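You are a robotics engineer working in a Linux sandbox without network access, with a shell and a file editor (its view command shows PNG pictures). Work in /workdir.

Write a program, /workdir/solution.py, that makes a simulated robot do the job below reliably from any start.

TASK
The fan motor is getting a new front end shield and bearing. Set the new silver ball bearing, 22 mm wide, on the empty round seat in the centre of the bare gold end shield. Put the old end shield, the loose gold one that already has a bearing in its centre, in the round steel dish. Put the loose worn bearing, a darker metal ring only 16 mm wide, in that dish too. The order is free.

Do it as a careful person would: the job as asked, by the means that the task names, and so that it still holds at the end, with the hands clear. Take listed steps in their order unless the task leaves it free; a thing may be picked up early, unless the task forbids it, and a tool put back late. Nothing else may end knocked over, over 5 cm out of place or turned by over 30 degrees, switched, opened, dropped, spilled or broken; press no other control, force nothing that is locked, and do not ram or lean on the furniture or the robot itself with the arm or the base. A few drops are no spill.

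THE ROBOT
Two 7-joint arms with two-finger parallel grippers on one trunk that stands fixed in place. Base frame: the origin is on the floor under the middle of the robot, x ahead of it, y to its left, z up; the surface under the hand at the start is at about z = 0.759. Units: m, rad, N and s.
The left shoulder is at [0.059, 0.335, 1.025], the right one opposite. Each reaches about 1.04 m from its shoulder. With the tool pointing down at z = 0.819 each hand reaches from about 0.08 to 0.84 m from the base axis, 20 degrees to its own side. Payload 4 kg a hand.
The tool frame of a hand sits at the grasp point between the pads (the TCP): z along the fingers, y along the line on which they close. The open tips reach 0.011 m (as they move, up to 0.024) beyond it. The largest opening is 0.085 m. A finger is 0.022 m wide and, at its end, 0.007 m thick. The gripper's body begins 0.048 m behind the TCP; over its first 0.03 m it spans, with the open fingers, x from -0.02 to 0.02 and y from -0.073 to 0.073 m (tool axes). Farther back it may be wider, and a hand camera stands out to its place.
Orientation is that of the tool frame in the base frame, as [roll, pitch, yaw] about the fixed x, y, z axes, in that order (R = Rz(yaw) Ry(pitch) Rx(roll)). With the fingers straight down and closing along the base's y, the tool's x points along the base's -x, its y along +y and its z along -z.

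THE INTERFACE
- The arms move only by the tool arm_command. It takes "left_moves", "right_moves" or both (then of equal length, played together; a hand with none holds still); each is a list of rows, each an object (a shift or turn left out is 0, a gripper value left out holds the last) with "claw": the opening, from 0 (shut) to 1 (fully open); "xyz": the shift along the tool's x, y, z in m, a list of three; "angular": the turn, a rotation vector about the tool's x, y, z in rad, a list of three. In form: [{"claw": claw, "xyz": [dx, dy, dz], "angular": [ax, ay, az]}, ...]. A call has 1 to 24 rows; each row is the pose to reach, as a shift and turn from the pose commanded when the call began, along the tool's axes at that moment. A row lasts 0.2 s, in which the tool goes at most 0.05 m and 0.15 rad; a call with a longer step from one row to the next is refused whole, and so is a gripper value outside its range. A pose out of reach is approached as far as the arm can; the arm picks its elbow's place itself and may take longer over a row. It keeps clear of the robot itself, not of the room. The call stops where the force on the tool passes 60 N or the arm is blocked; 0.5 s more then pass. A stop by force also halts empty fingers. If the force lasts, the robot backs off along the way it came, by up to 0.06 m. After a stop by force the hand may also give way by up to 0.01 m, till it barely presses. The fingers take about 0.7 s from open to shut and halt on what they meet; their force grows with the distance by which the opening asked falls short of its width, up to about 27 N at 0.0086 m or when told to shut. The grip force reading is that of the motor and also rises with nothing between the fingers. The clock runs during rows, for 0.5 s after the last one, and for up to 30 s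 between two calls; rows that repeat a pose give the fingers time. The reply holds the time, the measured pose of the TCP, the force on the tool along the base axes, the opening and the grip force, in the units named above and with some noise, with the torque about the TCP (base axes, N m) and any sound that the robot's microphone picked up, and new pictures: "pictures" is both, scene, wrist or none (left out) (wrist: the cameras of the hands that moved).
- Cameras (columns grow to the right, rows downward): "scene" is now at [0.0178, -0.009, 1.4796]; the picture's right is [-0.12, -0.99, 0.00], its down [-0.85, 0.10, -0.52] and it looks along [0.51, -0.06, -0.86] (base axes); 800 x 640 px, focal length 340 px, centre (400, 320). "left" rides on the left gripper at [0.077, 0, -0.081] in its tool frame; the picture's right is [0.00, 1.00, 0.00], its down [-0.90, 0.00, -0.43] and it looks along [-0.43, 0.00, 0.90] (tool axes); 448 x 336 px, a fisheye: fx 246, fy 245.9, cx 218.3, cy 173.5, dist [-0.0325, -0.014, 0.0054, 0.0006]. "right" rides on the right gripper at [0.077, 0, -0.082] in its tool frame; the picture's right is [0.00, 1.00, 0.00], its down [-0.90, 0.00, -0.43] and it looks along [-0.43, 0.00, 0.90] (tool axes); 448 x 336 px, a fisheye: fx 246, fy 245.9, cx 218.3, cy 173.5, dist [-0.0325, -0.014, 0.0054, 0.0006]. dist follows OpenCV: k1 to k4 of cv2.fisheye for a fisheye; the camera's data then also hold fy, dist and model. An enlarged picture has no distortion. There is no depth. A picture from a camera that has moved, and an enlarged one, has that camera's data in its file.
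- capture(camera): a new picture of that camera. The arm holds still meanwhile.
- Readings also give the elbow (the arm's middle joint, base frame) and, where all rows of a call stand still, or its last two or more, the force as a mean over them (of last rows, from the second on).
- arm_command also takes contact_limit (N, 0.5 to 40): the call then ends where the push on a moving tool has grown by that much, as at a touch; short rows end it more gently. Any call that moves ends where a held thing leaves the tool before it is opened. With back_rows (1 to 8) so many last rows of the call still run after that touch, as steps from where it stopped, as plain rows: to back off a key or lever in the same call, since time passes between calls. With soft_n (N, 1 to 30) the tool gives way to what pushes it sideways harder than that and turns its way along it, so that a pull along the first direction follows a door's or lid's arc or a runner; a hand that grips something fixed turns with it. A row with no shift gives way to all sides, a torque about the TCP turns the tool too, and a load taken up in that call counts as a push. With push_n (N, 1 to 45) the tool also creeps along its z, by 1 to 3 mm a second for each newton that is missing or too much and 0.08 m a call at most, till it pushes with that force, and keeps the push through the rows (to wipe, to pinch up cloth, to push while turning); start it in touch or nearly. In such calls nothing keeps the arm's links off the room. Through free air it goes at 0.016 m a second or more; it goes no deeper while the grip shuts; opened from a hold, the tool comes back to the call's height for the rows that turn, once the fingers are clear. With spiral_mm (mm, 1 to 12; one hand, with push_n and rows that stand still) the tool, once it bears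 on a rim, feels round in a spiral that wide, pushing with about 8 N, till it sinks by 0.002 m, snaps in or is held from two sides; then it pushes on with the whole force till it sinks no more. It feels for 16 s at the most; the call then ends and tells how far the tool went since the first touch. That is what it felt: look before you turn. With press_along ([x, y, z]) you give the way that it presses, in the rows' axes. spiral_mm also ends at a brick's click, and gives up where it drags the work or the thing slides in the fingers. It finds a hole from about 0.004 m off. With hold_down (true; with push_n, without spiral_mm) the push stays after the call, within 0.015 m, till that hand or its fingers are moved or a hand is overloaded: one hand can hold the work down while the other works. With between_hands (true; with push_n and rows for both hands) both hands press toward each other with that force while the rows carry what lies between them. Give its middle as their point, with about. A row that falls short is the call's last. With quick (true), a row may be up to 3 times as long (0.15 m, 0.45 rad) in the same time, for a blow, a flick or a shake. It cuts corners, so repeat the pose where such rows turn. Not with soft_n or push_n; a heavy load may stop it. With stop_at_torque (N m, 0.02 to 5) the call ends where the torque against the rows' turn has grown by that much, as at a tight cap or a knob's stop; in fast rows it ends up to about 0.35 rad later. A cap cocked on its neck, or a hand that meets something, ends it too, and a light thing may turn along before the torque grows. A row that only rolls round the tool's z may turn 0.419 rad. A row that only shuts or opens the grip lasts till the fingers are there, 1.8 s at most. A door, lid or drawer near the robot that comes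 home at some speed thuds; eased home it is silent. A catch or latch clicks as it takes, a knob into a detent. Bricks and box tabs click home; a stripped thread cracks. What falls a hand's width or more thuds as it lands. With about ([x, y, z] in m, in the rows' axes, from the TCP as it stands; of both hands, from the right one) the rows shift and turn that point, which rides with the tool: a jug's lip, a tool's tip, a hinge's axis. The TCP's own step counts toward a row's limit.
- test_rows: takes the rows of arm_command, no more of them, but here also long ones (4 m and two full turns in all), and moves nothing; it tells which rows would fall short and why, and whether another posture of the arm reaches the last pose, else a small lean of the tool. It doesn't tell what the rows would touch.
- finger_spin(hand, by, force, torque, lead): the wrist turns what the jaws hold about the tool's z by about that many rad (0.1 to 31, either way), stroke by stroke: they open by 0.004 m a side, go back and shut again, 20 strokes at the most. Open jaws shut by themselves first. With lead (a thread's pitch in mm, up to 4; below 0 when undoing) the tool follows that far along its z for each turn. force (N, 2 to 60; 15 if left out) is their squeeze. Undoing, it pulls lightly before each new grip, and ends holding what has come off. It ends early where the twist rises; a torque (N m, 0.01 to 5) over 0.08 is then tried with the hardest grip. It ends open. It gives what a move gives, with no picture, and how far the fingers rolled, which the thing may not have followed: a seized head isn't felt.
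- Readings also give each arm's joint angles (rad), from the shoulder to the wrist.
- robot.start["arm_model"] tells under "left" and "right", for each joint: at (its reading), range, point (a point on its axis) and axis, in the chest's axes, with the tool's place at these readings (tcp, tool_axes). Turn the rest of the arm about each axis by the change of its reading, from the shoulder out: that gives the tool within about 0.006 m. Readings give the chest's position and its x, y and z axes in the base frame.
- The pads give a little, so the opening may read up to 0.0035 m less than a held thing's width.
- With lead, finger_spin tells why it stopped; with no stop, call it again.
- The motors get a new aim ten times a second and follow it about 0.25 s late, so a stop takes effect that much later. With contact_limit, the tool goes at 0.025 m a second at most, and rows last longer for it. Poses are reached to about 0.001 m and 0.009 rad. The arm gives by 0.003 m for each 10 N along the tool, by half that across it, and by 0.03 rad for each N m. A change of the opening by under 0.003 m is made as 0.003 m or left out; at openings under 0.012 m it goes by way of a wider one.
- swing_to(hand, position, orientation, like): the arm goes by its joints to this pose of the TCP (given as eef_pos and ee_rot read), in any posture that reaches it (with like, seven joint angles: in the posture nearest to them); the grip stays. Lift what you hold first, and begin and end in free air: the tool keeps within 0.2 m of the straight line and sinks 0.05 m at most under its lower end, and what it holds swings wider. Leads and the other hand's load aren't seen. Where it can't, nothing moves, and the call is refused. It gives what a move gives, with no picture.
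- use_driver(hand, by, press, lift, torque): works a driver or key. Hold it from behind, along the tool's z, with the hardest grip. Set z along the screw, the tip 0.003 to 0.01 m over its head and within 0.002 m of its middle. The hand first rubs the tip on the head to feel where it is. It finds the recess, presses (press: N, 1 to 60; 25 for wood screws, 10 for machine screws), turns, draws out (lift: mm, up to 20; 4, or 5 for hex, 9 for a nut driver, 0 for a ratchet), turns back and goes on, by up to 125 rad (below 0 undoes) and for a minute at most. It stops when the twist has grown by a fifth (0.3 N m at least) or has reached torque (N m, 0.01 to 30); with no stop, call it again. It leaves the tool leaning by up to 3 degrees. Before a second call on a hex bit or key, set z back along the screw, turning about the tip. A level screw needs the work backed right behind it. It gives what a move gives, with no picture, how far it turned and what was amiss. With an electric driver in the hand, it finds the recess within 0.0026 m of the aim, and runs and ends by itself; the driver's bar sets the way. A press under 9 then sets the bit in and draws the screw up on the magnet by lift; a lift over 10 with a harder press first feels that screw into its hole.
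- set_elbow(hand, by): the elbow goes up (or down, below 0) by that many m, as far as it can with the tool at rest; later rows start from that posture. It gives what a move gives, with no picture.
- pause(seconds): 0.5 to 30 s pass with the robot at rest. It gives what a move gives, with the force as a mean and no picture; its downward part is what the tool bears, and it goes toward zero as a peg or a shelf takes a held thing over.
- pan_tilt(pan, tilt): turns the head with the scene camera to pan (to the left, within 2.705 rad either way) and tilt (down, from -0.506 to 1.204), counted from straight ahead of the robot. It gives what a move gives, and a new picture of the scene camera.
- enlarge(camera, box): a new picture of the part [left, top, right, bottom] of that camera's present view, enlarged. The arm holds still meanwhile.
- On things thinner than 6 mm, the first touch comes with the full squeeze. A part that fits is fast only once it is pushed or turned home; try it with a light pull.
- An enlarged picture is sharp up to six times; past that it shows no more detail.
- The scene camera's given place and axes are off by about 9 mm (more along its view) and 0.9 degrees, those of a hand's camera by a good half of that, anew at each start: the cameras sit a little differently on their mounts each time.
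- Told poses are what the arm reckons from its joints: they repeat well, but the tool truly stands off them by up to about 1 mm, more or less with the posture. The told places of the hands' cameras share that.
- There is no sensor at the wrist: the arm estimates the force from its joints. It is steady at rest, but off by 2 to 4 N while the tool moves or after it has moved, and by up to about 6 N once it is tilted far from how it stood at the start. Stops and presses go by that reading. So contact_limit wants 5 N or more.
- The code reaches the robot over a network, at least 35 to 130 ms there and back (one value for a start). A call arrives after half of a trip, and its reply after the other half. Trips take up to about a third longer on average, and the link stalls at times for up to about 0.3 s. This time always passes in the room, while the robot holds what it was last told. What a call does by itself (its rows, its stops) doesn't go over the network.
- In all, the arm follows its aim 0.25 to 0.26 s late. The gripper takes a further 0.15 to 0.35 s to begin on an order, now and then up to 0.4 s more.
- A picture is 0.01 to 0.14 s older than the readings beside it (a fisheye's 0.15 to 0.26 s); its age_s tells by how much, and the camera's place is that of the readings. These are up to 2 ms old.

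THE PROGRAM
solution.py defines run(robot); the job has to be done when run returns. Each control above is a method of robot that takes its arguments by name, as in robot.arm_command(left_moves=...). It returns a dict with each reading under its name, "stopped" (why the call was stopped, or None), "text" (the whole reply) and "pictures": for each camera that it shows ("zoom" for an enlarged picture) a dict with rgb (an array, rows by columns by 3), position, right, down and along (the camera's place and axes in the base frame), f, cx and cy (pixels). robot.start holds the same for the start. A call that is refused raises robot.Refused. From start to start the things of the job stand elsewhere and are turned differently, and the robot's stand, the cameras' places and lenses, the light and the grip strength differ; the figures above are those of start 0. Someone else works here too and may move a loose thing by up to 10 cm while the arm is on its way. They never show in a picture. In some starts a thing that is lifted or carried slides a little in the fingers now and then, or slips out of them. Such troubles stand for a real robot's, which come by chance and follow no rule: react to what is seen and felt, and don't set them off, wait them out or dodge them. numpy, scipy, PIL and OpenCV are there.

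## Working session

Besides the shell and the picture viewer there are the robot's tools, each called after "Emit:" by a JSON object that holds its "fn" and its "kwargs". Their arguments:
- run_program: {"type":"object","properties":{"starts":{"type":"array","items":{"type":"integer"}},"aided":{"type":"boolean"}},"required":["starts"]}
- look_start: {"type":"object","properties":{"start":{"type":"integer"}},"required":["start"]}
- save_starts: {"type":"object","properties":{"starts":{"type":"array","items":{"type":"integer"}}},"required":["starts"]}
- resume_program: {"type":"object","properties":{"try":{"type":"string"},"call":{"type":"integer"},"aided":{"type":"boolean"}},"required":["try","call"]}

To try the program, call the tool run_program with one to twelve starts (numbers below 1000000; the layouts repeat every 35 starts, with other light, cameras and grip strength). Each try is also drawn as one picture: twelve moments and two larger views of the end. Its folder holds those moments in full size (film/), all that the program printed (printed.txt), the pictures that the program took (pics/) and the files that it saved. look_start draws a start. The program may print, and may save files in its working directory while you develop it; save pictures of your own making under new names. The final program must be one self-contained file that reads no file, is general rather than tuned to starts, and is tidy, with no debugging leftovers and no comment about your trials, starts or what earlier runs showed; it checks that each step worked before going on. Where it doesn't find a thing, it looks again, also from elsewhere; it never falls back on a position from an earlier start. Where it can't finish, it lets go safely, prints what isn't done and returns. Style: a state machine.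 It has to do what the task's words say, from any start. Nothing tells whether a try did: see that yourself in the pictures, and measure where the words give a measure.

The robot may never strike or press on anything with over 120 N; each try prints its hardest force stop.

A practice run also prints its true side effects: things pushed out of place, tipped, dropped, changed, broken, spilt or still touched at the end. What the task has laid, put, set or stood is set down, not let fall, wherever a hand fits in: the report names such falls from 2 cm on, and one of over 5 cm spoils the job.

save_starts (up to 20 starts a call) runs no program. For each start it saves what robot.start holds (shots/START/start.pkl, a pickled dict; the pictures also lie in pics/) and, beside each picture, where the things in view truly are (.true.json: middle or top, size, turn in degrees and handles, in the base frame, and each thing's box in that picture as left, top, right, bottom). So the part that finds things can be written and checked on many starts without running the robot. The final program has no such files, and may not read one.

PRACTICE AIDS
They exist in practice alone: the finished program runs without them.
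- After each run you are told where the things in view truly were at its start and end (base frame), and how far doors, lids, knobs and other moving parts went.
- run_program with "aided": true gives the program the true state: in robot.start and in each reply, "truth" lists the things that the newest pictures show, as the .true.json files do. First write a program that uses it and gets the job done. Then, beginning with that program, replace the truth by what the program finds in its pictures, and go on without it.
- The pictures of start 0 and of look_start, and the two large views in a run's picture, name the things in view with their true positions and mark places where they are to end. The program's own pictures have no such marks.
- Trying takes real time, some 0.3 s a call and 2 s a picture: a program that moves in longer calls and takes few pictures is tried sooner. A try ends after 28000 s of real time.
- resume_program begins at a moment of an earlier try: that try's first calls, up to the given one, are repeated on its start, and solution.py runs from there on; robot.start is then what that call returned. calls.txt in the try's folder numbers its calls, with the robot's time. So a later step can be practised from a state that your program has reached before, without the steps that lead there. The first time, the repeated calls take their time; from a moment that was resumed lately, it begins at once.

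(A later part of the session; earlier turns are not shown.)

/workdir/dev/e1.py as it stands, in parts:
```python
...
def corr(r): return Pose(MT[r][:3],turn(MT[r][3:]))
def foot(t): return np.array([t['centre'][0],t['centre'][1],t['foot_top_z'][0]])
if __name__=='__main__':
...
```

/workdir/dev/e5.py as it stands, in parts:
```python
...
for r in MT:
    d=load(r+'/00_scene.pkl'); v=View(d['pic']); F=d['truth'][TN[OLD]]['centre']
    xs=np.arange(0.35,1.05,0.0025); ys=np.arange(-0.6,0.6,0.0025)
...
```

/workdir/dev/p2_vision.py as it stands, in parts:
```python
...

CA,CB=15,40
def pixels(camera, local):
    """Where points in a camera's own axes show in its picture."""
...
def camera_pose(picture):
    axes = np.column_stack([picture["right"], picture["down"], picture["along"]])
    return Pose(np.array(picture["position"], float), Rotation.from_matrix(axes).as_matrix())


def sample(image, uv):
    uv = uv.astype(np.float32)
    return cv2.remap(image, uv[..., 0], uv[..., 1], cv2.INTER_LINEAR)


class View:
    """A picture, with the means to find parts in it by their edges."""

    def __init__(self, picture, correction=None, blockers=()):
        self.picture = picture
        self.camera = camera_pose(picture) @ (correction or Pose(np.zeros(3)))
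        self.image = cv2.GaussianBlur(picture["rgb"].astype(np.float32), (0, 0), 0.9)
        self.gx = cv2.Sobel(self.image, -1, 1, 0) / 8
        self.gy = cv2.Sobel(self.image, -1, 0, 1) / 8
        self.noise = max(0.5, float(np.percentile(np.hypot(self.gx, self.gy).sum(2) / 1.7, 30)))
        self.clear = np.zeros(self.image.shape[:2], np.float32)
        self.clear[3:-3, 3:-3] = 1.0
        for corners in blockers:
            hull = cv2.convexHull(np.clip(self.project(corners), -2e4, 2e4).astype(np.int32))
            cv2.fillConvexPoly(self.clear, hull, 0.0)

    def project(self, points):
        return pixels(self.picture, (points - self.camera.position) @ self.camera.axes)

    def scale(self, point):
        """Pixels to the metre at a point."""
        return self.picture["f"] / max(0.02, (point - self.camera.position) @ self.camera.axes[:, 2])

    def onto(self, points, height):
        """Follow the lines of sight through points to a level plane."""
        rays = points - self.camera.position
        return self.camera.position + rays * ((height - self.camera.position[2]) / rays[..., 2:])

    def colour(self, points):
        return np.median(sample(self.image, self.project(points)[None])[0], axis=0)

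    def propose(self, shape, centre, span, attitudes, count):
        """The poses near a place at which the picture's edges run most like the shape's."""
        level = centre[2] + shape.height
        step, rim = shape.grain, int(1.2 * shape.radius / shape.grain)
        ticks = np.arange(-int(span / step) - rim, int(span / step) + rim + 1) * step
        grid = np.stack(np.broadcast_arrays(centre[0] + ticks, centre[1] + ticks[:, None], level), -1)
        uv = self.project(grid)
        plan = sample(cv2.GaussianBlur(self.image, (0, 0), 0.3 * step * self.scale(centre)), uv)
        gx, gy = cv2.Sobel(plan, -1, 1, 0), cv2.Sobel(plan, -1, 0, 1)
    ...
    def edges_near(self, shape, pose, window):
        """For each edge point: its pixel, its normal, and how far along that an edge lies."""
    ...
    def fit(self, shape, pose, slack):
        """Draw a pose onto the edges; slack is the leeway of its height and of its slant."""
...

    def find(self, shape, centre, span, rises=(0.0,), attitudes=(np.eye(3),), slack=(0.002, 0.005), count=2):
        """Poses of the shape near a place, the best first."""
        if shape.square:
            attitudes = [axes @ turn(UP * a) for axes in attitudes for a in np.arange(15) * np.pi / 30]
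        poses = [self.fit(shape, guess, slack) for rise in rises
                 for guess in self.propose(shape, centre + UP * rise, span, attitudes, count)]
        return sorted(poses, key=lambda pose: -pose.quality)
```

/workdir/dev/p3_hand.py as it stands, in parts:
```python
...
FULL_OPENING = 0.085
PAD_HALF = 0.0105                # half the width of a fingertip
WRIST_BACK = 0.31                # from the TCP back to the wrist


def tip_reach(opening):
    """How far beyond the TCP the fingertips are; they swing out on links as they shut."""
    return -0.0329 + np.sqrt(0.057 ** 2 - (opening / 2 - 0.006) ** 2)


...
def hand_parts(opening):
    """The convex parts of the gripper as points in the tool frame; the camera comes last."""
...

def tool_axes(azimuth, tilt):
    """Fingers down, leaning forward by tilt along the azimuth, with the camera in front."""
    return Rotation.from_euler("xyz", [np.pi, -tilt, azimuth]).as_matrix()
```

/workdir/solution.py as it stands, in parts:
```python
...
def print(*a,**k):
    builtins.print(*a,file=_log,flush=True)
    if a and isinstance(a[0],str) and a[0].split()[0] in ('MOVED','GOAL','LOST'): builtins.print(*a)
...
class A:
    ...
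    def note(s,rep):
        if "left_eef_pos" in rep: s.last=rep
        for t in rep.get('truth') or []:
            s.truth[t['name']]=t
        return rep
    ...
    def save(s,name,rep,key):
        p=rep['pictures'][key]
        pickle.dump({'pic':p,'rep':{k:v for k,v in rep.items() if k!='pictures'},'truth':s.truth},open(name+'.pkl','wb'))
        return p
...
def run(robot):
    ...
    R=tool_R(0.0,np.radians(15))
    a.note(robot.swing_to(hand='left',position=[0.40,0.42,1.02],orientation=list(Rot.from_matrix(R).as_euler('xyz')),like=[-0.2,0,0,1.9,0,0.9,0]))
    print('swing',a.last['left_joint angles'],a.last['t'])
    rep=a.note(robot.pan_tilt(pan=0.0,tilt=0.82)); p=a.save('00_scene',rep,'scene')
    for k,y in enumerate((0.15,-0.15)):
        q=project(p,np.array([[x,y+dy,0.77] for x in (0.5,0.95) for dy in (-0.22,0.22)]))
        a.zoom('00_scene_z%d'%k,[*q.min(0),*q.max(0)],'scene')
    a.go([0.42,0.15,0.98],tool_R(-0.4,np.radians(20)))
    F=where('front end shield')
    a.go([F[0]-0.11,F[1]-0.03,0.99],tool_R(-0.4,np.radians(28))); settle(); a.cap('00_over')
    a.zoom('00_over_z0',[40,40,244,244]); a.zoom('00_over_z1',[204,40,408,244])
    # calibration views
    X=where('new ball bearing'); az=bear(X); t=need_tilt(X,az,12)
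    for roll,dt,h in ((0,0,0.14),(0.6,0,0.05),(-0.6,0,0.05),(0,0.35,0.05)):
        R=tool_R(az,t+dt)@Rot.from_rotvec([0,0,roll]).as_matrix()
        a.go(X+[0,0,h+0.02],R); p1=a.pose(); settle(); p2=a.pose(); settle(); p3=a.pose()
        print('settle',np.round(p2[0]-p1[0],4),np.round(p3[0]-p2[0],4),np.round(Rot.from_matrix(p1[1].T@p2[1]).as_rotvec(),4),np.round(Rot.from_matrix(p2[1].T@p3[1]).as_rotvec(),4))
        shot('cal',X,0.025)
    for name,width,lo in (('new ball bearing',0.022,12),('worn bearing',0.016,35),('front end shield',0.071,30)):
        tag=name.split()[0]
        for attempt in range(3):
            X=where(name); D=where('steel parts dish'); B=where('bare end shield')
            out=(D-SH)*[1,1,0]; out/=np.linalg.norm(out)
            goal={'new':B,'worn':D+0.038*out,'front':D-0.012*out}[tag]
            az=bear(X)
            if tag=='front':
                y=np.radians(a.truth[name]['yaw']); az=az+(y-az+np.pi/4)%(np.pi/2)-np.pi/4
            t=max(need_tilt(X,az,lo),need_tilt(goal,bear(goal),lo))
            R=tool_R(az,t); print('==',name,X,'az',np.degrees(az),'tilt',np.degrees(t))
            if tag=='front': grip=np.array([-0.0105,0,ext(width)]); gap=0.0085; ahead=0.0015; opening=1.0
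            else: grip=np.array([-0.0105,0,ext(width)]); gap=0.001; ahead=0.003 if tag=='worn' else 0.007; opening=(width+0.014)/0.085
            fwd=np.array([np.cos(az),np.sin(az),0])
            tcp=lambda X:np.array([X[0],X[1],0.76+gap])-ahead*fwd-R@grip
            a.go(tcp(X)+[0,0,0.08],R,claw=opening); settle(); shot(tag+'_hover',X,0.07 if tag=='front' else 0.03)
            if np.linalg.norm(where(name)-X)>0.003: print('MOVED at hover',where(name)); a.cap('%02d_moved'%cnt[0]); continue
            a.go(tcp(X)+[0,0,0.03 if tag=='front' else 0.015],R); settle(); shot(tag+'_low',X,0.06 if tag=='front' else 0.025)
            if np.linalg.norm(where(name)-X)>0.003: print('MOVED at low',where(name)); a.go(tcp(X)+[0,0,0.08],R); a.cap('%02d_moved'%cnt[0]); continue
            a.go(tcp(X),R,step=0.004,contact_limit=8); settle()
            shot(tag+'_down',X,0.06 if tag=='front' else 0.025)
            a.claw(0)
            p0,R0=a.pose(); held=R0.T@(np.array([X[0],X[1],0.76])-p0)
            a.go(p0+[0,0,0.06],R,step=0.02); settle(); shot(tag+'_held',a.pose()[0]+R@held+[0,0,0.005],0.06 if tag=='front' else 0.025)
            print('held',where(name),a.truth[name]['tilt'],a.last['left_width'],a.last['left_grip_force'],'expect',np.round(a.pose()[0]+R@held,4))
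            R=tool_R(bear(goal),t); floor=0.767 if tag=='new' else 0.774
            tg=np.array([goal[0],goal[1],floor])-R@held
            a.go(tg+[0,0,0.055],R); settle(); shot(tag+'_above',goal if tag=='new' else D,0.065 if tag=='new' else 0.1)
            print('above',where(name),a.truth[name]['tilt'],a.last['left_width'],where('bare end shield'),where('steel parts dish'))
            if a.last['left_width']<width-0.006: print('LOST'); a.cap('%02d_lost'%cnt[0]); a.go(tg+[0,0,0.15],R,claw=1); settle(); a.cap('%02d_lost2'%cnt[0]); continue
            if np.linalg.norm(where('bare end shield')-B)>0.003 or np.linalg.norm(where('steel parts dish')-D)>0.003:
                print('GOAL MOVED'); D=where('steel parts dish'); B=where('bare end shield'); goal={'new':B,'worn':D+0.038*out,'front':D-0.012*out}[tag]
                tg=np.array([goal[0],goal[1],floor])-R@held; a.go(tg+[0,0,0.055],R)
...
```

View /workdir/pics/m.png

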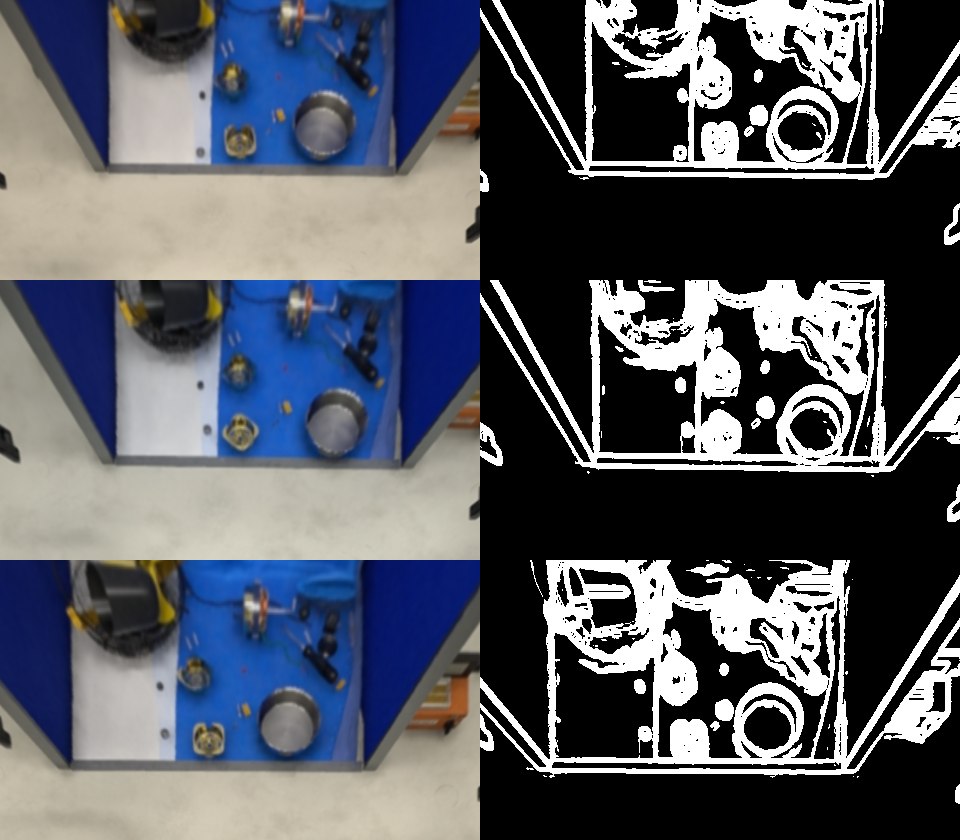

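```bash
cd /workdir; cp solution.py dev/old_aided_solution.py; cat > dev/p1_head.py <<'E'
"""Fit a fan motor's new bearing and put the old parts in the dish.

The head camera finds the parts, the left hand's camera measures them by their
edges, and the left hand moves them one by one.  A state machine runs the job;
each step is checked by sight or by touch before the next one begins.
"""
from collections import Counter
from dataclasses import dataclass, field, replace
from enum import Enum, auto
from itertools import product

import cv2
import numpy as np
from scipy.optimize import least_squares
from scipy.spatial.transform import Rotation

BENCH = 0.760                    # height of the cloth that the parts lie on
SEAT_HEIGHT = 0.0072             # of the seat, over the foot of an end shield
DISH_FLOOR = 0.014               # of the dish's floor, over its foot
UP = np.array([0.0, 0.0, 1.0])


# ------------------------------------------------------------------ geometry

def turn(vector):
    return Rotation.from_rotvec(vector).as_matrix()


def heading(angle):
    return np.array([np.cos(angle), np.sin(angle), 0.0])


def azimuth_of(vector):
    return np.arctan2(vector[1], vector[0])


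def wrap(angle, period=2 * np.pi):
    return (angle + period / 2) % period - period / 2


def apart(a, b):
    """Horizontal distance between points."""
    return np.linalg.norm((a - b)[..., :2], axis=-1)


def at_height(point, height):
    return np.array([point[0], point[1], height])


def over(value):
    """By how many millimetres a length is above zero."""
    return 1000 * max(0.0, value)


@dataclass
class Pose:
    """A frame: the tool's, or a part's with the origin in the middle of its foot."""
    position: np.ndarray
    axes: np.ndarray = field(default_factory=lambda: np.eye(3))
    quality: float = 0.0         # of a part that was seen: the share of its edges found

    def __matmul__(self, other):
        return Pose(self.carry(other.position), self.axes @ other.axes)

    def inverse(self):
        return Pose(-self.axes.T @ self.position, self.axes.T)

    def carry(self, points):
        return points @ self.axes.T + self.position

    def shifted(self, shift):
        return replace(self, position=self.position + shift)

    def raised_to(self, height):
        return replace(self, position=at_height(self.position, height))

    def step_to(self, other):
        """The shift and the turn that lead to another pose, in this one's axes."""
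        step = self.inverse() @ other
        return step.position, Rotation.from_matrix(step.axes).as_rotvec()

    @property
    def slant(self):
        return float(np.arccos(np.clip(self.axes[2, 2], -1.0, 1.0)))

    @property
    def yaw(self):
        return azimuth_of(self.axes[:, 0])


# ----------------------------------------------------------------- the parts

FLANGE_HALF, FLANGE_CORNER = 0.0362, 0.015


def arc(radius, height, count, centre=(0.0, 0.0), span=2 * np.pi):
    """Points on an edge, each with the edge's direction."""
    angles = (np.arange(count) + 0.5) * span / count
    return np.array([[[*centre, height] + radius * heading(a), heading(a + np.pi / 2)] for a in angles])


def flange(height):
    """The rounded square rim of an end shield, and its four screw holes."""
    side = [[[FLANGE_HALF, s / 1000, height], [0.0, 1.0, 0.0]] for s in (-20, -17, -14, -11, 11, 14, 17, 20)]
    quarter = np.vstack([side, arc(FLANGE_CORNER, height, 12, (FLANGE_HALF - FLANGE_CORNER,) * 2, np.pi / 2),
                         arc(0.00185, height, 12, (0.0279, 0.0279))])
    return np.vstack([quarter @ turn(UP * k * np.pi / 2) for k in range(4)])


@dataclass(frozen=True, eq=False)
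class Shape:
    edges: np.ndarray            # by which it is known in a picture
    grain: float                 # the size of the detail by which it is searched for
    least: float                 # the share of its edges that has to show
    height: float
    girth: tuple                 # outer radius at the foot and at the top
    bore: tuple = (-1.0, -1.0)   # inner radius likewise, of a hollow thing
    square: bool = False

    @property
    def radius(self):
        return float(np.hypot(*self.edges[:, 0, :2].T).max())

    @property
    def width(self):
        return 2 * self.girth[0]

    def outline(self, pose):
        """Edge points and their directions in the base frame."""
        return pose.carry(self.edges[:, 0]), self.edges[:, 1] @ pose.axes.T

    def top(self, pose):
        return pose.carry(UP * self.height)

    def hull(self):
        return np.vstack([self.edges[::2, 0], arc(self.girth[0], 0.0, 36)[:, 0]])

    def clearance(self, pose, points):
        """How far the nearest of some points is from the thing's wall; below 0 inside it."""
        local = pose.inverse().carry(points)
        radius, z = np.hypot(local[:, 0], local[:, 1]), local[:, 2]
        outside = radius - np.interp(z, (0.0, self.height), self.girth)
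        if self.square:
            beyond = np.maximum(abs(local[:, :2]) - (FLANGE_HALF - FLANGE_CORNER), 0.0)
            outside = np.hypot(*beyond.T) - FLANGE_CORNER
        inside = np.interp(z, (0.0, self.height), self.bore) - radius
        return float(np.max([outside, inside, z - self.height], axis=0).min())


NEW, WORN, OLD, BARE, DISH = "new bearing", "worn bearing", "old end shield", "bare end shield", "dish"
SHIELD = Shape(flange(0.024), grain=0.0008, least=0.42, height=0.024,
               girth=(0.035, 0.035), bore=(0.032, 0.032), square=True)
SHAPES = {
    DISH: Shape(np.vstack([arc(0.0743, 0.042, 120), arc(0.0627, DISH_FLOOR, 60)]), grain=0.0018, least=0.5,
                height=0.042, girth=(0.066, 0.077), bore=(0.057, 0.071)),
    OLD: SHIELD,
    BARE: SHIELD,
    NEW: Shape(np.vstack([arc(radius, 0.007, 40) for radius in (0.00392, 0.0058, 0.00911, 0.01065)]),
               grain=0.0004, least=0.6, height=0.007, girth=(0.011, 0.011)),
    WORN: Shape(np.vstack([arc(0.00395, 0.006, 30), arc(0.00795, 0.006, 60)]),
                grain=0.0004, least=0.52, height=0.006, girth=(0.008, 0.008)),
}
DESTINATION = {WORN: DISH, OLD: DISH, NEW: BARE}
E
python3 - <<'E'
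s=open('/workdir/dev/p2_vision.py').read()
s=s.replace('CA,CB=15,40\n','').replace('CA, CB','15, 40')
a=s.index('    def colour'); b=s.index('    def propose')
s=s[:a]+s[b:]
s=s.replace('''    def __init__(self, picture, correction=None, blockers=()):
        self.picture = picture
        self.camera = camera_pose(picture) @ (correction or Pose(np.zeros(3)))
''','''    def __init__(self, picture, correction, blockers=()):
        self.picture = picture
        self.camera = camera_pose(picture) @ correction
''')
a=s.index('    def find(')
s=s[:a]+'''    def find(self, shape, centre, span, attitudes=(np.eye(3),), slack=(0.005, 0.05), count=3):
        """Poses of the shape near a place, the best first."""
        if shape.square:
            attitudes = [axes @ turn(UP * a) for axes in attitudes for a in np.arange(15) * np.pi / 30]
        poses = [self.fit(shape, guess, slack) for guess in self.propose(shape, centre, span, attitudes, count)]
        return sorted(poses, key=lambda pose: -pose.quality)

    def shows_bearing_in(self, shield):
        rings = self.find(SHAPES[NEW], shield.position, 0.004, count=1)
        return any(pose.quality > 0.55 for pose in rings)


def mount_correction(sightings):
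    """How the hand camera truly sits on its mount, and the misfit in metres.

    Each sighting is a told pose of the camera with the top of the new bearing in its axes.
    """
    def misfit(values):
        correction = Pose(values[:3], turn(values[3:6]))
        gaps = [(camera @ correction).carry(point) - values[6:] for camera, point in sightings]
        sunk = values[8] - BENCH - SHAPES[NEW].height
        return np.concatenate([values[:3] / 0.004, values[3:6] / 0.008, [sunk / 0.0005], np.ravel(gaps) / 0.0002])

    camera, point = sightings[-1]
    best = least_squares(misfit, np.concatenate([np.zeros(6), camera.carry(point)]), x_scale=1e-3)
    return Pose(best.x[:3], turn(best.x[3:6])), 0.0002 * float(np.sqrt(np.mean(best.fun[7:] ** 2)))


class Booth:
    """The room there is to work in, from a picture of the head camera."""
    CELL = 0.004
    XS, YS = np.arange(0.3, 1.1, CELL), np.arange(-0.7, 0.7, CELL)

    def __init__(self, view, back=np.inf):
        uv = view.project(np.stack(np.broadcast_arrays(self.XS[:, None], self.YS, BENCH), -1))
        _, green, blue = np.moveaxis(sample(view.image, uv), -1, 0)
        wall = (blue > 1.8 * green) & (green < 0.3 * np.percentile(green, 80))
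        walled = self.YS[wall[(self.XS > 0.65) & (self.XS < 0.9)].mean(0) > 0.6]
        self.left = walled[walled > 0.1].min(initial=0.45)
        self.right = walled[walled < -0.1].max(initial=-0.45)
        self.back = back         # behind it, tall things may stand
        self.busy = (sample(np.hypot(view.gx, view.gy).max(2), uv) > 7).astype(np.float32)

    def clutter(self, points, radius):
        """The share of the bench within a radius of each point that isn't plain cloth."""
        cells = np.stack([points[..., 1] - self.YS[0], points[..., 0] - self.XS[0]], -1) / self.CELL
        return sample(cv2.GaussianBlur(self.busy, (0, 0), 0.6 * radius / self.CELL), cells)

    def crowding(self, points):
        """A cost for points that come near the walls or the things at the back."""
        low = points[points[:, 2] < BENCH + 0.2]
        room = min(self.left - points[:, 1].max(), points[:, 1].min() - self.right)
        return over(0.03 - room) + 0.4 * over(low[:, 0].max(initial=0.0) - self.back)
'''
open('/workdir/dev/p2_vision.py','w').write(s)
s=open('/workdir/dev/p3_hand.py').read()
s=s.replace('''WRIST_BACK = 0.31                # from the TCP back to the wrist
''','''SHOULDER = np.array([0.059, 0.335, 1.025])
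UPPER_ARM, FOREARM, HAND = 0.421, 0.314, 0.31
''')
a=s.index('def tool_axes')
s=s[:a]+'''def hand_points(*openings):
    return np.vstack([part for opening in openings for part in hand_parts(opening)])


def tool_axes(azimuth, tilt):
    """Fingers down, leaning forward by tilt along the azimuth, with the camera in front."""
    return Rotation.from_euler("xyz", [np.pi, -tilt, azimuth]).as_matrix()


def outward(point):
    """The azimuth in which the arm reaches out to a point."""
    return azimuth_of(point - SHOULDER)


def strain(tool):
    """A cost for an arm that is stretched out, here or a little higher, or has its wrist straight."""
    wrist = tool.carry(-UP * HAND) - SHOULDER
    reach = np.linalg.norm(wrist)
    stretch = max(reach, np.linalg.norm(wrist + 0.06 * UP)) - 0.965 * (UPPER_ARM + FOREARM)
    sag = np.arccos(np.clip((reach ** 2 + FOREARM ** 2 - UPPER_ARM ** 2) / (2 * reach * FOREARM), -1, 1))
    forearm = np.arccos(-wrist[2] / reach) - sag
    fingers = np.arctan2(tool.axes[:, 2] @ heading(azimuth_of(wrist)), -tool.axes[2, 2])
    return 2 * over(stretch) + 15 * max(0.0, 0.25 - (forearm - fingers))
'''
open('/workdir/dev/p3_hand.py','w').write(s)
E
cat > dev/p4_arm.py <<'E'


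# ----------------------------------------------------------------- the robot

class Missing(Exception):
    """A part isn't where it was looked for."""


class Dropped(Exception):
    """The part has left the fingers."""


class Blocked(Exception):
    """The arm has met something, or can't get to a pose."""


def read_pose(reply, hand):
    return Pose(np.array(reply[hand + "_eef_pos"]), Rotation.from_euler("xyz", reply[hand + "_ee_rot"]).as_matrix())


def path_through(start, waypoints, stride):
    poses = []
    for here, there in zip((start, *waypoints), waypoints):
        shift, spin = here.step_to(there)
        count = int(np.ceil(max(np.linalg.norm(shift) / stride, np.linalg.norm(spin) / 0.1, 1.0)))
        poses += [here @ Pose(shift * k / count, turn(spin * k / count)) for k in range(1, count + 1)]
    return poses


def rows_for(start, poses, **extra):
    return [{"xyz": shift.tolist(), "angular": spin.tolist(), **extra}
            for shift, spin in map(start.step_to, poses)]


class Rig:
    """The left arm with its gripper, and the cameras of that hand and of the head."""
    PARKED = Pose(np.array([0.37, 0.42, 1.02]), tool_axes(0.0, 0.26))
    POSTURE = [-0.2, 0.0, 0.0, 1.9, 0.0, 0.9, 0.0]

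    def __init__(self, robot):
        self.robot = robot
        self.holding = 0.0       # the width of the part in the fingers
        self.read(robot.start)
        self.lenses = dict(robot.start["pictures"])
        self.mount = self.pose.inverse() @ camera_pose(self.lenses["left"])
        self.corrections = {"left": Pose(np.zeros(3)), "scene": Pose(np.zeros(3))}

    def read(self, reply):
        self.pose, self.width = read_pose(reply, "left"), reply["left_width"]
        if self.holding and (self.width < 0.5 * self.holding or "left the tool" in (reply.get("stopped") or "")):
            self.holding = 0.0
            raise Dropped
        return reply

    def make_ready(self):
        """Draw both hands back from the booth, and turn the left one's camera to the front."""
        right = read_pose(self.robot.start, "right")
        aside = [replace(right, position=np.array(place))
                 for place in ([0.32, right.position[1], 1.08], [0.30, -0.42, 1.05])]
        self.read(self.robot.arm_command(right_moves=rows_for(right, path_through(right, aside, 0.04)[:24])))
        self.move(replace(self.pose, position=np.array([0.33, self.pose.position[1], 1.05])), opening=FULL_OPENING)
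        angles = Rotation.from_matrix(self.PARKED.axes).as_euler("xyz")
        self.read(self.robot.swing_to(hand="left", position=self.PARKED.position.tolist(),
                                      orientation=angles.tolist(), like=self.POSTURE))

    def move(self, *waypoints, stride=0.03, opening=None, touch=None):
        """Go through waypoints.  With touch, stop at that force and tell whether it came."""
        start, poses = self.pose, path_through(self.pose, waypoints, stride)
        claw = {} if opening is None else {"claw": min(1.0, opening / FULL_OPENING)}
        guard = {} if touch is None else {"contact_limit": touch}
        while poses:
            batch, poses = poses[:24], poses[24:]
            if self.read(self.robot.arm_command(left_moves=rows_for(start, batch, **claw), **guard))["stopped"]:
                if touch is None:
                    raise Blocked
                return True
            start = batch[-1]
        return False

    def settle(self, target):
        """Take out the error that a move has left."""
        for _ in range(3):
            if np.linalg.norm(target.position - self.pose.position) < 0.0007:
                return
            self.move(target)
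        if np.linalg.norm(target.position - self.pose.position) > 0.003:
            raise Blocked

    def grip(self, opening):
        self.read(self.robot.arm_command(left_moves=[{"claw": min(1.0, opening / FULL_OPENING)}] * 3))

    def overview(self, pan):
        """Turn the head to the bench and take its whole picture."""
        self.lenses["scene"] = self.read(self.robot.pan_tilt(pan=pan, tilt=0.82))["pictures"]["scene"]
        return View(self.lenses["scene"], self.corrections["scene"])

    def view(self, camera, point, radius, blockers=()):
        """A picture of a camera, enlarged to a radius round a point."""
        self.read(self.robot.pause(seconds=0.5))
        lens, correction = self.lenses[camera], self.corrections[camera]
        eye = (self.pose @ self.mount if camera == "left" else camera_pose(lens)) @ correction
        local = eye.inverse().carry(point)
        size = np.array(lens["rgb"].shape[1::-1])
        half = max(lens["f"] * radius / np.linalg.norm(local), size[0] / 12)
        if 2 * half > size.min():
            picture = self.robot.capture(camera=camera)["pictures"][camera]
        else:
            middle = np.clip(pixels(lens, local), half, size - half)
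            box = [int(edge) for edge in (*(middle - half), *(middle + half))]
            picture = self.robot.enlarge(camera=camera, box=box)["pictures"]["zoom"]
        if camera == "left":
            blockers = [*blockers, *(self.pose.carry(part) for part in hand_parts(self.width)[:-1])]
        return View(picture, correction, blockers)
E
cat > dev/p5_scene.py <<'E'


# ------------------------------------------- what is known, and plans from it

FLAT = (np.eye(3),)
LEANING = tuple(turn(slant * heading(k * 2 * np.pi / count))
                for slant, count in ((0.25, 6), (0.45, 12), (0.65, 16)) for k in range(count))
CARRY_HEIGHT = BENCH + 0.055     # of a carried part's foot: just over the dish's rim


@dataclass
class Stance:
    """How the hand stands to take or to leave a part."""
    tool: Pose
    opening: float
    cost: float


class Scene:
    """The booth and the parts as they were last seen."""

    def __init__(self):
        self.booth = None
        self.parts = {}
        self.failures = []       # tool poses at which taking or leaving a part didn't work
        self.bearing_brought = False

    def floor_under(self, name, point):
        for host, height in ((BARE, SEAT_HEIGHT), (OLD, SEAT_HEIGHT), (DISH, DISH_FLOOR)):
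            if host in self.parts and SHAPES[name].girth[0] < SHAPES[host].bore[0]:
                if apart(point, self.parts[host].position) < SHAPES[host].bore[0]:
                    return self.parts[host].position[2] + height
        return BENCH

    def at_rest(self, view, name, pose):
        """The pose lying flat on what is under it, unless the picture speaks against that."""
        shape = SHAPES[name]
        top = view.onto(shape.top(pose), self.floor_under(name, pose.position) + shape.height)
        flat = view.fit(shape, Pose(top - UP * shape.height, turn(UP * pose.yaw)), (1e-5, 1e-4))
        return flat if flat.quality > pose.quality - 0.1 else pose

    def could_be(self, view, name, pose):
        """Tell a part from those that look like it."""
        alike = {NEW: (OLD,), WORN: (NEW, OLD, BARE), OLD: (BARE,), BARE: (OLD,), DISH: ()}[name]
        nearest = 0.03 if SHAPES[name].square else 0.009
        if any(apart(pose.position, self.parts[other].position) < nearest for other in alike if other in self.parts):
            return False
        if name == OLD or (name == BARE and not self.bearing_brought):
            return view.shows_bearing_in(pose) == (name == OLD)
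        return True

    def sightings(self, view, name, place, span, rises=(0.0, 0.007, 0.014), attitudes=FLAT, strictness=1.0):
        """The poses within a span of a place at which a picture shows a part, the best first."""
        shape, slack = SHAPES[name], (0.005, 0.05) if attitudes is FLAT else (0.015, 0.2)
        poses = [self.at_rest(view, name, pose) for rise in rises
                 for pose in view.find(shape, at_height(place, BENCH + rise), span, attitudes, slack, 3 + int(span / 0.05))
                 if pose.quality > 0.7 * strictness * shape.least]
        kept = []
        for pose in sorted(poses, key=lambda pose: -pose.quality):
            if (pose.quality > strictness * shape.least and self.could_be(view, name, pose)
                    and all(apart(pose.position, other.position) > shape.radius for other in kept)):
                kept.append(pose)
        return kept

    def is_in_place(self, name):
        part, host = self.parts[name], self.parts[DESTINATION[name]]
        offset = apart(part.position, host.position)
        floor = host.position[2] + (SEAT_HEIGHT if name == NEW else DISH_FLOOR)
        if abs(part.position[2] - floor) > 0.004 or part.slant > 0.1:
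            return False
        return offset < {NEW: 0.002, WORN: 0.046, OLD: 0.032}[name]

    def clearance(self, points, but=None):
        return min((SHAPES[name].clearance(pose, points) for name, pose in self.parts.items()
                    if name != but and apart(points[0], pose.position) < 0.25), default=1.0)

    def awkwardness(self, tool, points, but=None):
        """A cost for holding the tool at a pose, with the points that ride on it."""
        points = tool.carry(points)
        gap = min(self.clearance(points, but), points[:, 2].min() - BENCH + 0.008)
        wrist = tool.carry(-UP * HAND) + np.outer([-1, 1], [0.0, 0.05, 0.0])
        repeats = sum(np.linalg.norm(shift) < 0.005 and np.linalg.norm(spin) < 0.25
                      for shift, spin in map(tool.step_to, self.failures))
        return (2 * over(0.006 - gap) + 10 * over(0.001 - gap) + 10 * repeats + strain(tool)
                + self.booth.crowding(np.vstack([points, wrist])))

    def vantage(self, point, mount, distance, side=0.0, tilt=0.45):
        """A pose from which the hand's camera looks at a point."""
        hand, options = hand_points(FULL_OPENING), []
        for swing, lean in product((0.0, -0.3, 0.3, -0.6, 0.6), np.arange(0.15, 1.0, 0.05)):
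            axes = tool_axes(outward(point) + side + swing, lean)
            tool = Pose(point - axes @ mount.carry(UP * distance), axes)
            options.append((self.awkwardness(tool, hand) + 8 * abs(swing) + 10 * abs(lean - tilt), tool))
        return min(options, key=lambda option: option[0])[1]

    def grasp(self, name):
        """The best way to take a part that also lets the hand set it down at its destination."""
        shape, part, host = SHAPES[name], self.parts[name], self.parts[DESTINATION[name]]
        straight = outward(part.position) - part.yaw
        if shape.square:
            swings = wrap(np.arange(4) * np.pi / 2 - straight)
            gap, leads, spares = 0.0085, (0.0015, 0.006), (0.015, 0.010)
        else:
            swings = np.arange(-8, 9) * 0.2
            gap, leads, spares = 0.001, (0.002, 0.005, 0.009, 0.013, 0.018), (0.014, 0.006)
        goal = Pose(host.position + UP * (SEAT_HEIGHT if name == NEW else DISH_FLOOR), turn(UP * outward(host.position)))
        if name == WORN:
            goal = goal.shifted(0.038 * goal.axes[:, 0])
        options, corner = [], np.array([-PAD_HALF, 0.0, tip_reach(shape.width)])
        hands = {spare: hand_points(shape.width, shape.width + spare) for spare in spares}
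        for tilt, lead in product(np.arange(0.1, 1.0, 0.06), leads):
            # The fingertips' lower corner stands a gap above the part's foot and a lead short of its middle.
            overlap = shape.height - gap - max((lead + 0.001) * np.tan(tilt), (0.0025 - lead) / np.tan(tilt))
            if overlap < 0.0015:
                continue
            axes = tool_axes(0.0, tilt)
            hold = Pose(np.array([-lead, 0.0, gap]) - axes @ corner, axes)
            basis = (3 * over(0.004 - overlap) + 6 * abs(tilt - 0.2) + 100 * abs(lead - 0.008)
                     + 0.5 * self.awkwardness(goal @ hold, hands[spares[-1]], but=name))
            for swing, spare in product(swings, spares):
                tool = part @ Pose(np.zeros(3), turn(UP * (straight + swing))) @ hold
                cost = basis + 5 * abs(swing) + 5 * (spare != spares[0])
                if not options or cost < options[-1].cost:
                    cost += self.awkwardness(tool, hands[spare], but=name)
                    if not options or cost < options[-1].cost:
                        options.append(Stance(tool, shape.width + spare, cost))
        return options[-1]

    def spots(self, name):
        """Places for a part at its destination, each with a cost."""
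        host = self.parts[DESTINATION[name]].position
        if name == NEW:
            return [(host + UP * SEAT_HEIGHT, 0.0)]
        far = heading(outward(host))
        wanted = host + (0.038 if name == WORN else -0.012) * far
        radii = (0.03, 0.038, 0.043) if name == WORN else (0.004, 0.012, 0.019)
        spots = [host + radius * heading(outward(host) + k * np.pi / 8) + UP * DISH_FLOOR
                 for radius in radii for k in range(16)]
        other = self.parts.get(OLD if name == WORN else WORN)
        taken = 0.0 if other is None else 100.0
        return [(spot, 100 * apart(spot, wanted) + (taken and taken * (apart(spot, other.position) < 0.044)))
                for spot in spots]

    def free_spots(self, name, near):
        """Places on the cloth where a part can be laid aside, each with a cost."""
        spots = np.array([at_height(near, BENCH) + [x, y, 0.0] for x, y in product(np.arange(-8, 9) * 0.02, repeat=2)])
        costs = 100 * self.booth.clutter(spots[None], SHAPES[name].radius + 0.02)[0] + 30 * apart(spots, near)
        for other in set(self.parts) - {name}:
            costs += 200 * (apart(spots, self.parts[other].position) < SHAPES[other].radius + SHAPES[name].radius + 0.02)
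        return list(zip(spots, costs))

    def release(self, name, held, spots):
        """The best way to set a held part down flat on one of some spots."""
        shape, options = SHAPES[name], []
        for spare in (0.010, 0.005):
            points = np.vstack([hand_points(shape.width, shape.width + spare), held.carry(shape.hull())])
            for (spot, cost), swing in product(spots, (0.0, -0.3, 0.3, -0.6, 0.6)):
                cost += 5 * abs(swing) + 5 * (spare < 0.01)
                if not options or cost < options[-1].cost:
                    tool = Pose(spot, turn(UP * (outward(spot) + swing - held.inverse().yaw))) @ held.inverse()
                    cost += self.awkwardness(tool, points, but=name)
                    if not options or cost < options[-1].cost:
                        options.append(Stance(tool, shape.width + spare, cost))
        return options[-1]

    def way_out(self, name, tool, held):
        """The direction in which a part is best lifted: straight up, or back along the fingers."""
        points = tool.carry(np.vstack([hand_points(SHAPES[name].width), held.carry(SHAPES[name].hull())]))
        return max((UP, tool.axes[:, 2] / tool.axes[2, 2]), key=lambda way: min(
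            0.005, *(self.clearance(points + way * rise, but=name) for rise in np.arange(1, 10) * 0.005)))

    def route(self, name, start, end):
        """A path for a carried part: over plain cloth where it can, and into the dish from the robot's side."""
        shares = np.linspace(0.0, 1.0, 41)
        across = np.cross(UP, end - start)
        bows = np.array(list(product(np.linspace(-0.3, 0.3, 13), *[np.linspace(-0.12, 0.12, 7)] * 2)))
        sways = bows @ np.sin(np.pi * np.outer([1, 2, 3], shares))
        paths = start + shares[:, None] * (end - start) + sways[..., None] * across
        radius = SHAPES[name].radius + 0.015
        risk = 1.0 + 8 * self.booth.clutter(paths, radius) + 200 * np.maximum(0.0, paths[..., 0] - max(start[0], end[0]))
        for other in {OLD, BARE, DISH} & set(self.parts) - {name}:
            middle = self.parts[other].position
            distance = apart(paths, middle)
            nearness = np.clip((SHAPES[other].radius + radius + 0.02 - distance) / 0.03, 0.0, 1.0)
            if other == DISH:
                behind = (paths - middle) @ heading(outward(middle)) / (distance + 1e-9)
                nearness *= (distance > 0.06) * (1 + behind)
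            risk += 8 * nearness
        return paths[(risk[:, 1:] * apart(paths[:, 1:], paths[:, :-1])).sum(1).argmin()]
E
cat > dev/p6_job.py <<'E'


# --------------------------------------------------------- the state machine

class State(Enum):
    PREPARE = auto()
    SURVEY = auto()
    CALIBRATE = auto()
    CHOOSE = auto()
    INSPECT = auto()
    GRASP = auto()
    CARRY = auto()
    SET_DOWN = auto()
    LAY_ASIDE = auto()
    SEARCH = auto()
    RECOVER = auto()
    LEAVE = auto()
    END = auto()


class Job:
    MOST_STEPS = 150
    MOST_TRIES = 8               # to take one part
    MOST_SEARCHES = 5            # for one part
    CRUISE = BENCH + 0.085       # the empty hand travels with its TCP at least this high

    def __init__(self, robot):
        self.robot = robot
        self.rig = Rig(robot)
        self.scene = Scene()
        self.name = None         # the part in work
        self.held = None         # its pose in the tool frame
        self.stance = None       # in which it is to be set down
        self.wanted = None       # the part that is missing
        self.calibrated = False
        self.checked = set()     # parts seen in their places since the hand last moved one
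        self.given_up = {}       # parts, and why
        self.tries, self.searches = Counter(), Counter()

    def run(self):
        state = State.PREPARE
        for step in range(self.MOST_STEPS + 10):
            if step >= self.MOST_STEPS:
                state = State.LEAVE
            try:
                state = getattr(self, state.name.lower())()
            except Missing as missing:
                self.wanted = missing.args[0]
                state = State.LAY_ASIDE if self.rig.holding else State.SEARCH
            except (Dropped, Blocked, self.robot.Refused):
                state = State.RECOVER if self.scene.booth else State.SURVEY
            if state is State.END:
                break
        for name, host in DESTINATION.items():
            if name not in self.checked:
                print(f"Not done: the {name} isn't seen in its place in the {host}: "
                      f"{self.given_up.get(name, 'too many steps')}.")

    # Moving and looking

    def doorway(self):
        return replace(Rig.PARKED, position=np.array([Rig.PARKED.position[0], self.scene.booth.left - 0.22, 0.99]))

    def travel(self, target, opening=FULL_OPENING):
        """Take the empty hand up, across and down to a pose."""
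        here = self.rig.pose
        if apart(here.position, Rig.PARKED.position) < 0.03:
            here = self.doorway()
        level = max(here.position[2], target.position[2], self.CRUISE)
        self.rig.move(here.raised_to(level), target.raised_to(level), target, opening=opening)

    def park(self):
        if apart(self.rig.pose.position, Rig.PARKED.position) > 0.03:
            self.travel(self.doorway())
            self.rig.move(Rig.PARKED)

    def head_views(self, pan=0.0):
        """Enlarged pictures of the booth's floor, each with the place that it shows."""
        self.park()
        self.rig.overview(pan)
        booth = self.scene.booth
        places = [np.array([0.72, booth.left + share * (booth.right - booth.left), BENCH]) for share in (0.27, 0.73)]
        return [(self.rig.view("scene", place, 0.22), place) for place in places]

    def look(self, name, span, leaning=False):
        """Measure a part from where the hand is; tell whether it shows near its last place."""
        shape, last = SHAPES[name], self.scene.parts[name]
        load = [(self.rig.pose @ self.held).carry(SHAPES[self.name].hull())] if self.rig.holding else []
        view = self.rig.view("left", shape.top(last), shape.radius + span, load)
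        seen = self.scene.sightings(view, name, last.position, span)
        if not seen and last.slant > 0.1:
            seen = self.scene.sightings(view, name, last.position, span, (last.position[2] - BENCH,), (last.axes,))
        if not seen and leaning:
            seen = self.scene.sightings(view, name, last.position, span, (0.005, 0.018, 0.031), LEANING)
        if seen:
            self.scene.parts[name] = seen[0]
        return bool(seen)

    def visit(self, name, sides=(0.0, 0.5)):
        """Go and measure a part from above."""
        if name in self.scene.parts:
            for side in sides:
                point = SHAPES[name].top(self.scene.parts[name])
                self.travel(self.scene.vantage(point, self.rig.mount, 0.2 + 0.4 * SHAPES[name].radius, side))
                if self.look(name, 0.04, leaning=self.tries[name] > 0):
                    return
        raise Missing(name)

    def measure_hold(self):
        """See how the part sits in the fingers; it may have slid."""
        shape, believed = SHAPES[self.name], self.rig.pose @ self.held
        view = self.rig.view("left", shape.top(believed), shape.radius + 0.012)
        slack = (0.005, 0.1)
        seen = [view.fit(shape, believed, slack)]
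        if seen[0].quality < shape.least:
            pivoted = [turn(angle * self.rig.pose.axes[:, 1]) @ believed.axes for angle in (-0.4, -0.2, 0.0, 0.2, 0.4)]
            seen = view.find(shape, believed.position, 0.012, pivoted, slack)
        if seen and seen[0].quality > shape.least:
            self.held = self.rig.pose.inverse() @ seen[0]

    def carry_to(self, tool):
        """Bring the held part over the place that it has with the tool at a pose."""
        here, there = self.rig.pose @ self.held, tool @ self.held
        height = max(CARRY_HEIGHT, here.position[2] - 0.002)
        path = self.scene.route(self.name, at_height(here.position, height), at_height(there.position, height))
        count = int(np.clip(apart(here.position, there.position) / 0.017, 1, 20))
        spin = here.step_to(there)[1]
        parts = [Pose(path[round(k * (len(path) - 1) / count)], here.axes @ turn(spin * k / count))
                 for k in range(1, count + 1)]
        self.rig.move(*(part @ self.held.inverse() for part in parts))

    def lower_and_release(self):
        """Lower the part by feel and let go, if it comes to rest where it should."""
        tool = self.stance.tool
        near = tool.shifted(0.008 * UP)
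        touched = self.rig.move(near, stride=0.005, touch=8)
        if not touched:
            self.rig.settle(near)
            touched = self.rig.move(tool.shifted(-0.012 * UP), stride=0.002, touch=6)
        rests = touched and abs(self.rig.pose.position[2] - tool.position[2]) < 0.004
        if rests:
            self.scene.parts[self.name] = self.rig.pose @ self.held
            self.rig.holding = 0.0
            self.rig.grip(self.stance.opening)
        else:
            self.scene.failures.append(tool)
        self.rig.move(self.rig.pose.shifted(UP * (CARRY_HEIGHT - (self.rig.pose @ self.held).position[2])), stride=0.015)
        return rests

    # The states; each returns the next one

    def prepare(self):
        self.rig.make_ready()
        return State.SURVEY

    def survey(self):
        """Find the booth's walls and the parts, roughly, with the head camera."""
        self.scene.booth = Booth(self.rig.overview(0.0))
        views = self.head_views()
        for name in SHAPES:
            seen = [pose for view, place in views
                    for pose in self.scene.sightings(view, name, place, 0.22, (0.0,), strictness=0.85)]
            if seen:
                self.scene.parts[name] = max(seen, key=lambda pose: pose.quality)
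        if OLD in self.scene.parts:
            self.scene.booth.back = self.scene.parts[OLD].position[0] + 0.02
        return State.CALIBRATE

    def calibrate(self):
        """Learn how the cameras sit on their mounts, from views of the new bearing."""
        if NEW not in self.scene.parts:
            raise Missing(NEW)
        shape, rough, sightings = SHAPES[NEW], self.scene.parts[NEW], []
        pose = rough
        for distance, side, tilt in ((0.27, 0.0, 0.25), (0.17, 0.6, 0.25), (0.17, -0.6, 0.25), (0.17, 0.0, 0.55)):
            span = 0.015 if sightings else 0.04
            self.travel(self.scene.vantage(shape.top(pose), self.rig.mount, distance, side, tilt))
            view = self.rig.view("left", shape.top(pose), shape.radius + span)
            seen = view.find(shape, at_height(pose.position, BENCH), span, slack=(0.02, 1e-4), count=1)
            if not seen or seen[0].quality < shape.least:
                raise Missing(NEW)
            pose = seen[0]
            sightings.append((view.camera, view.camera.inverse().carry(shape.top(pose))))
        correction, misfit = mount_correction(sightings)
        camera, top = sightings[-1]
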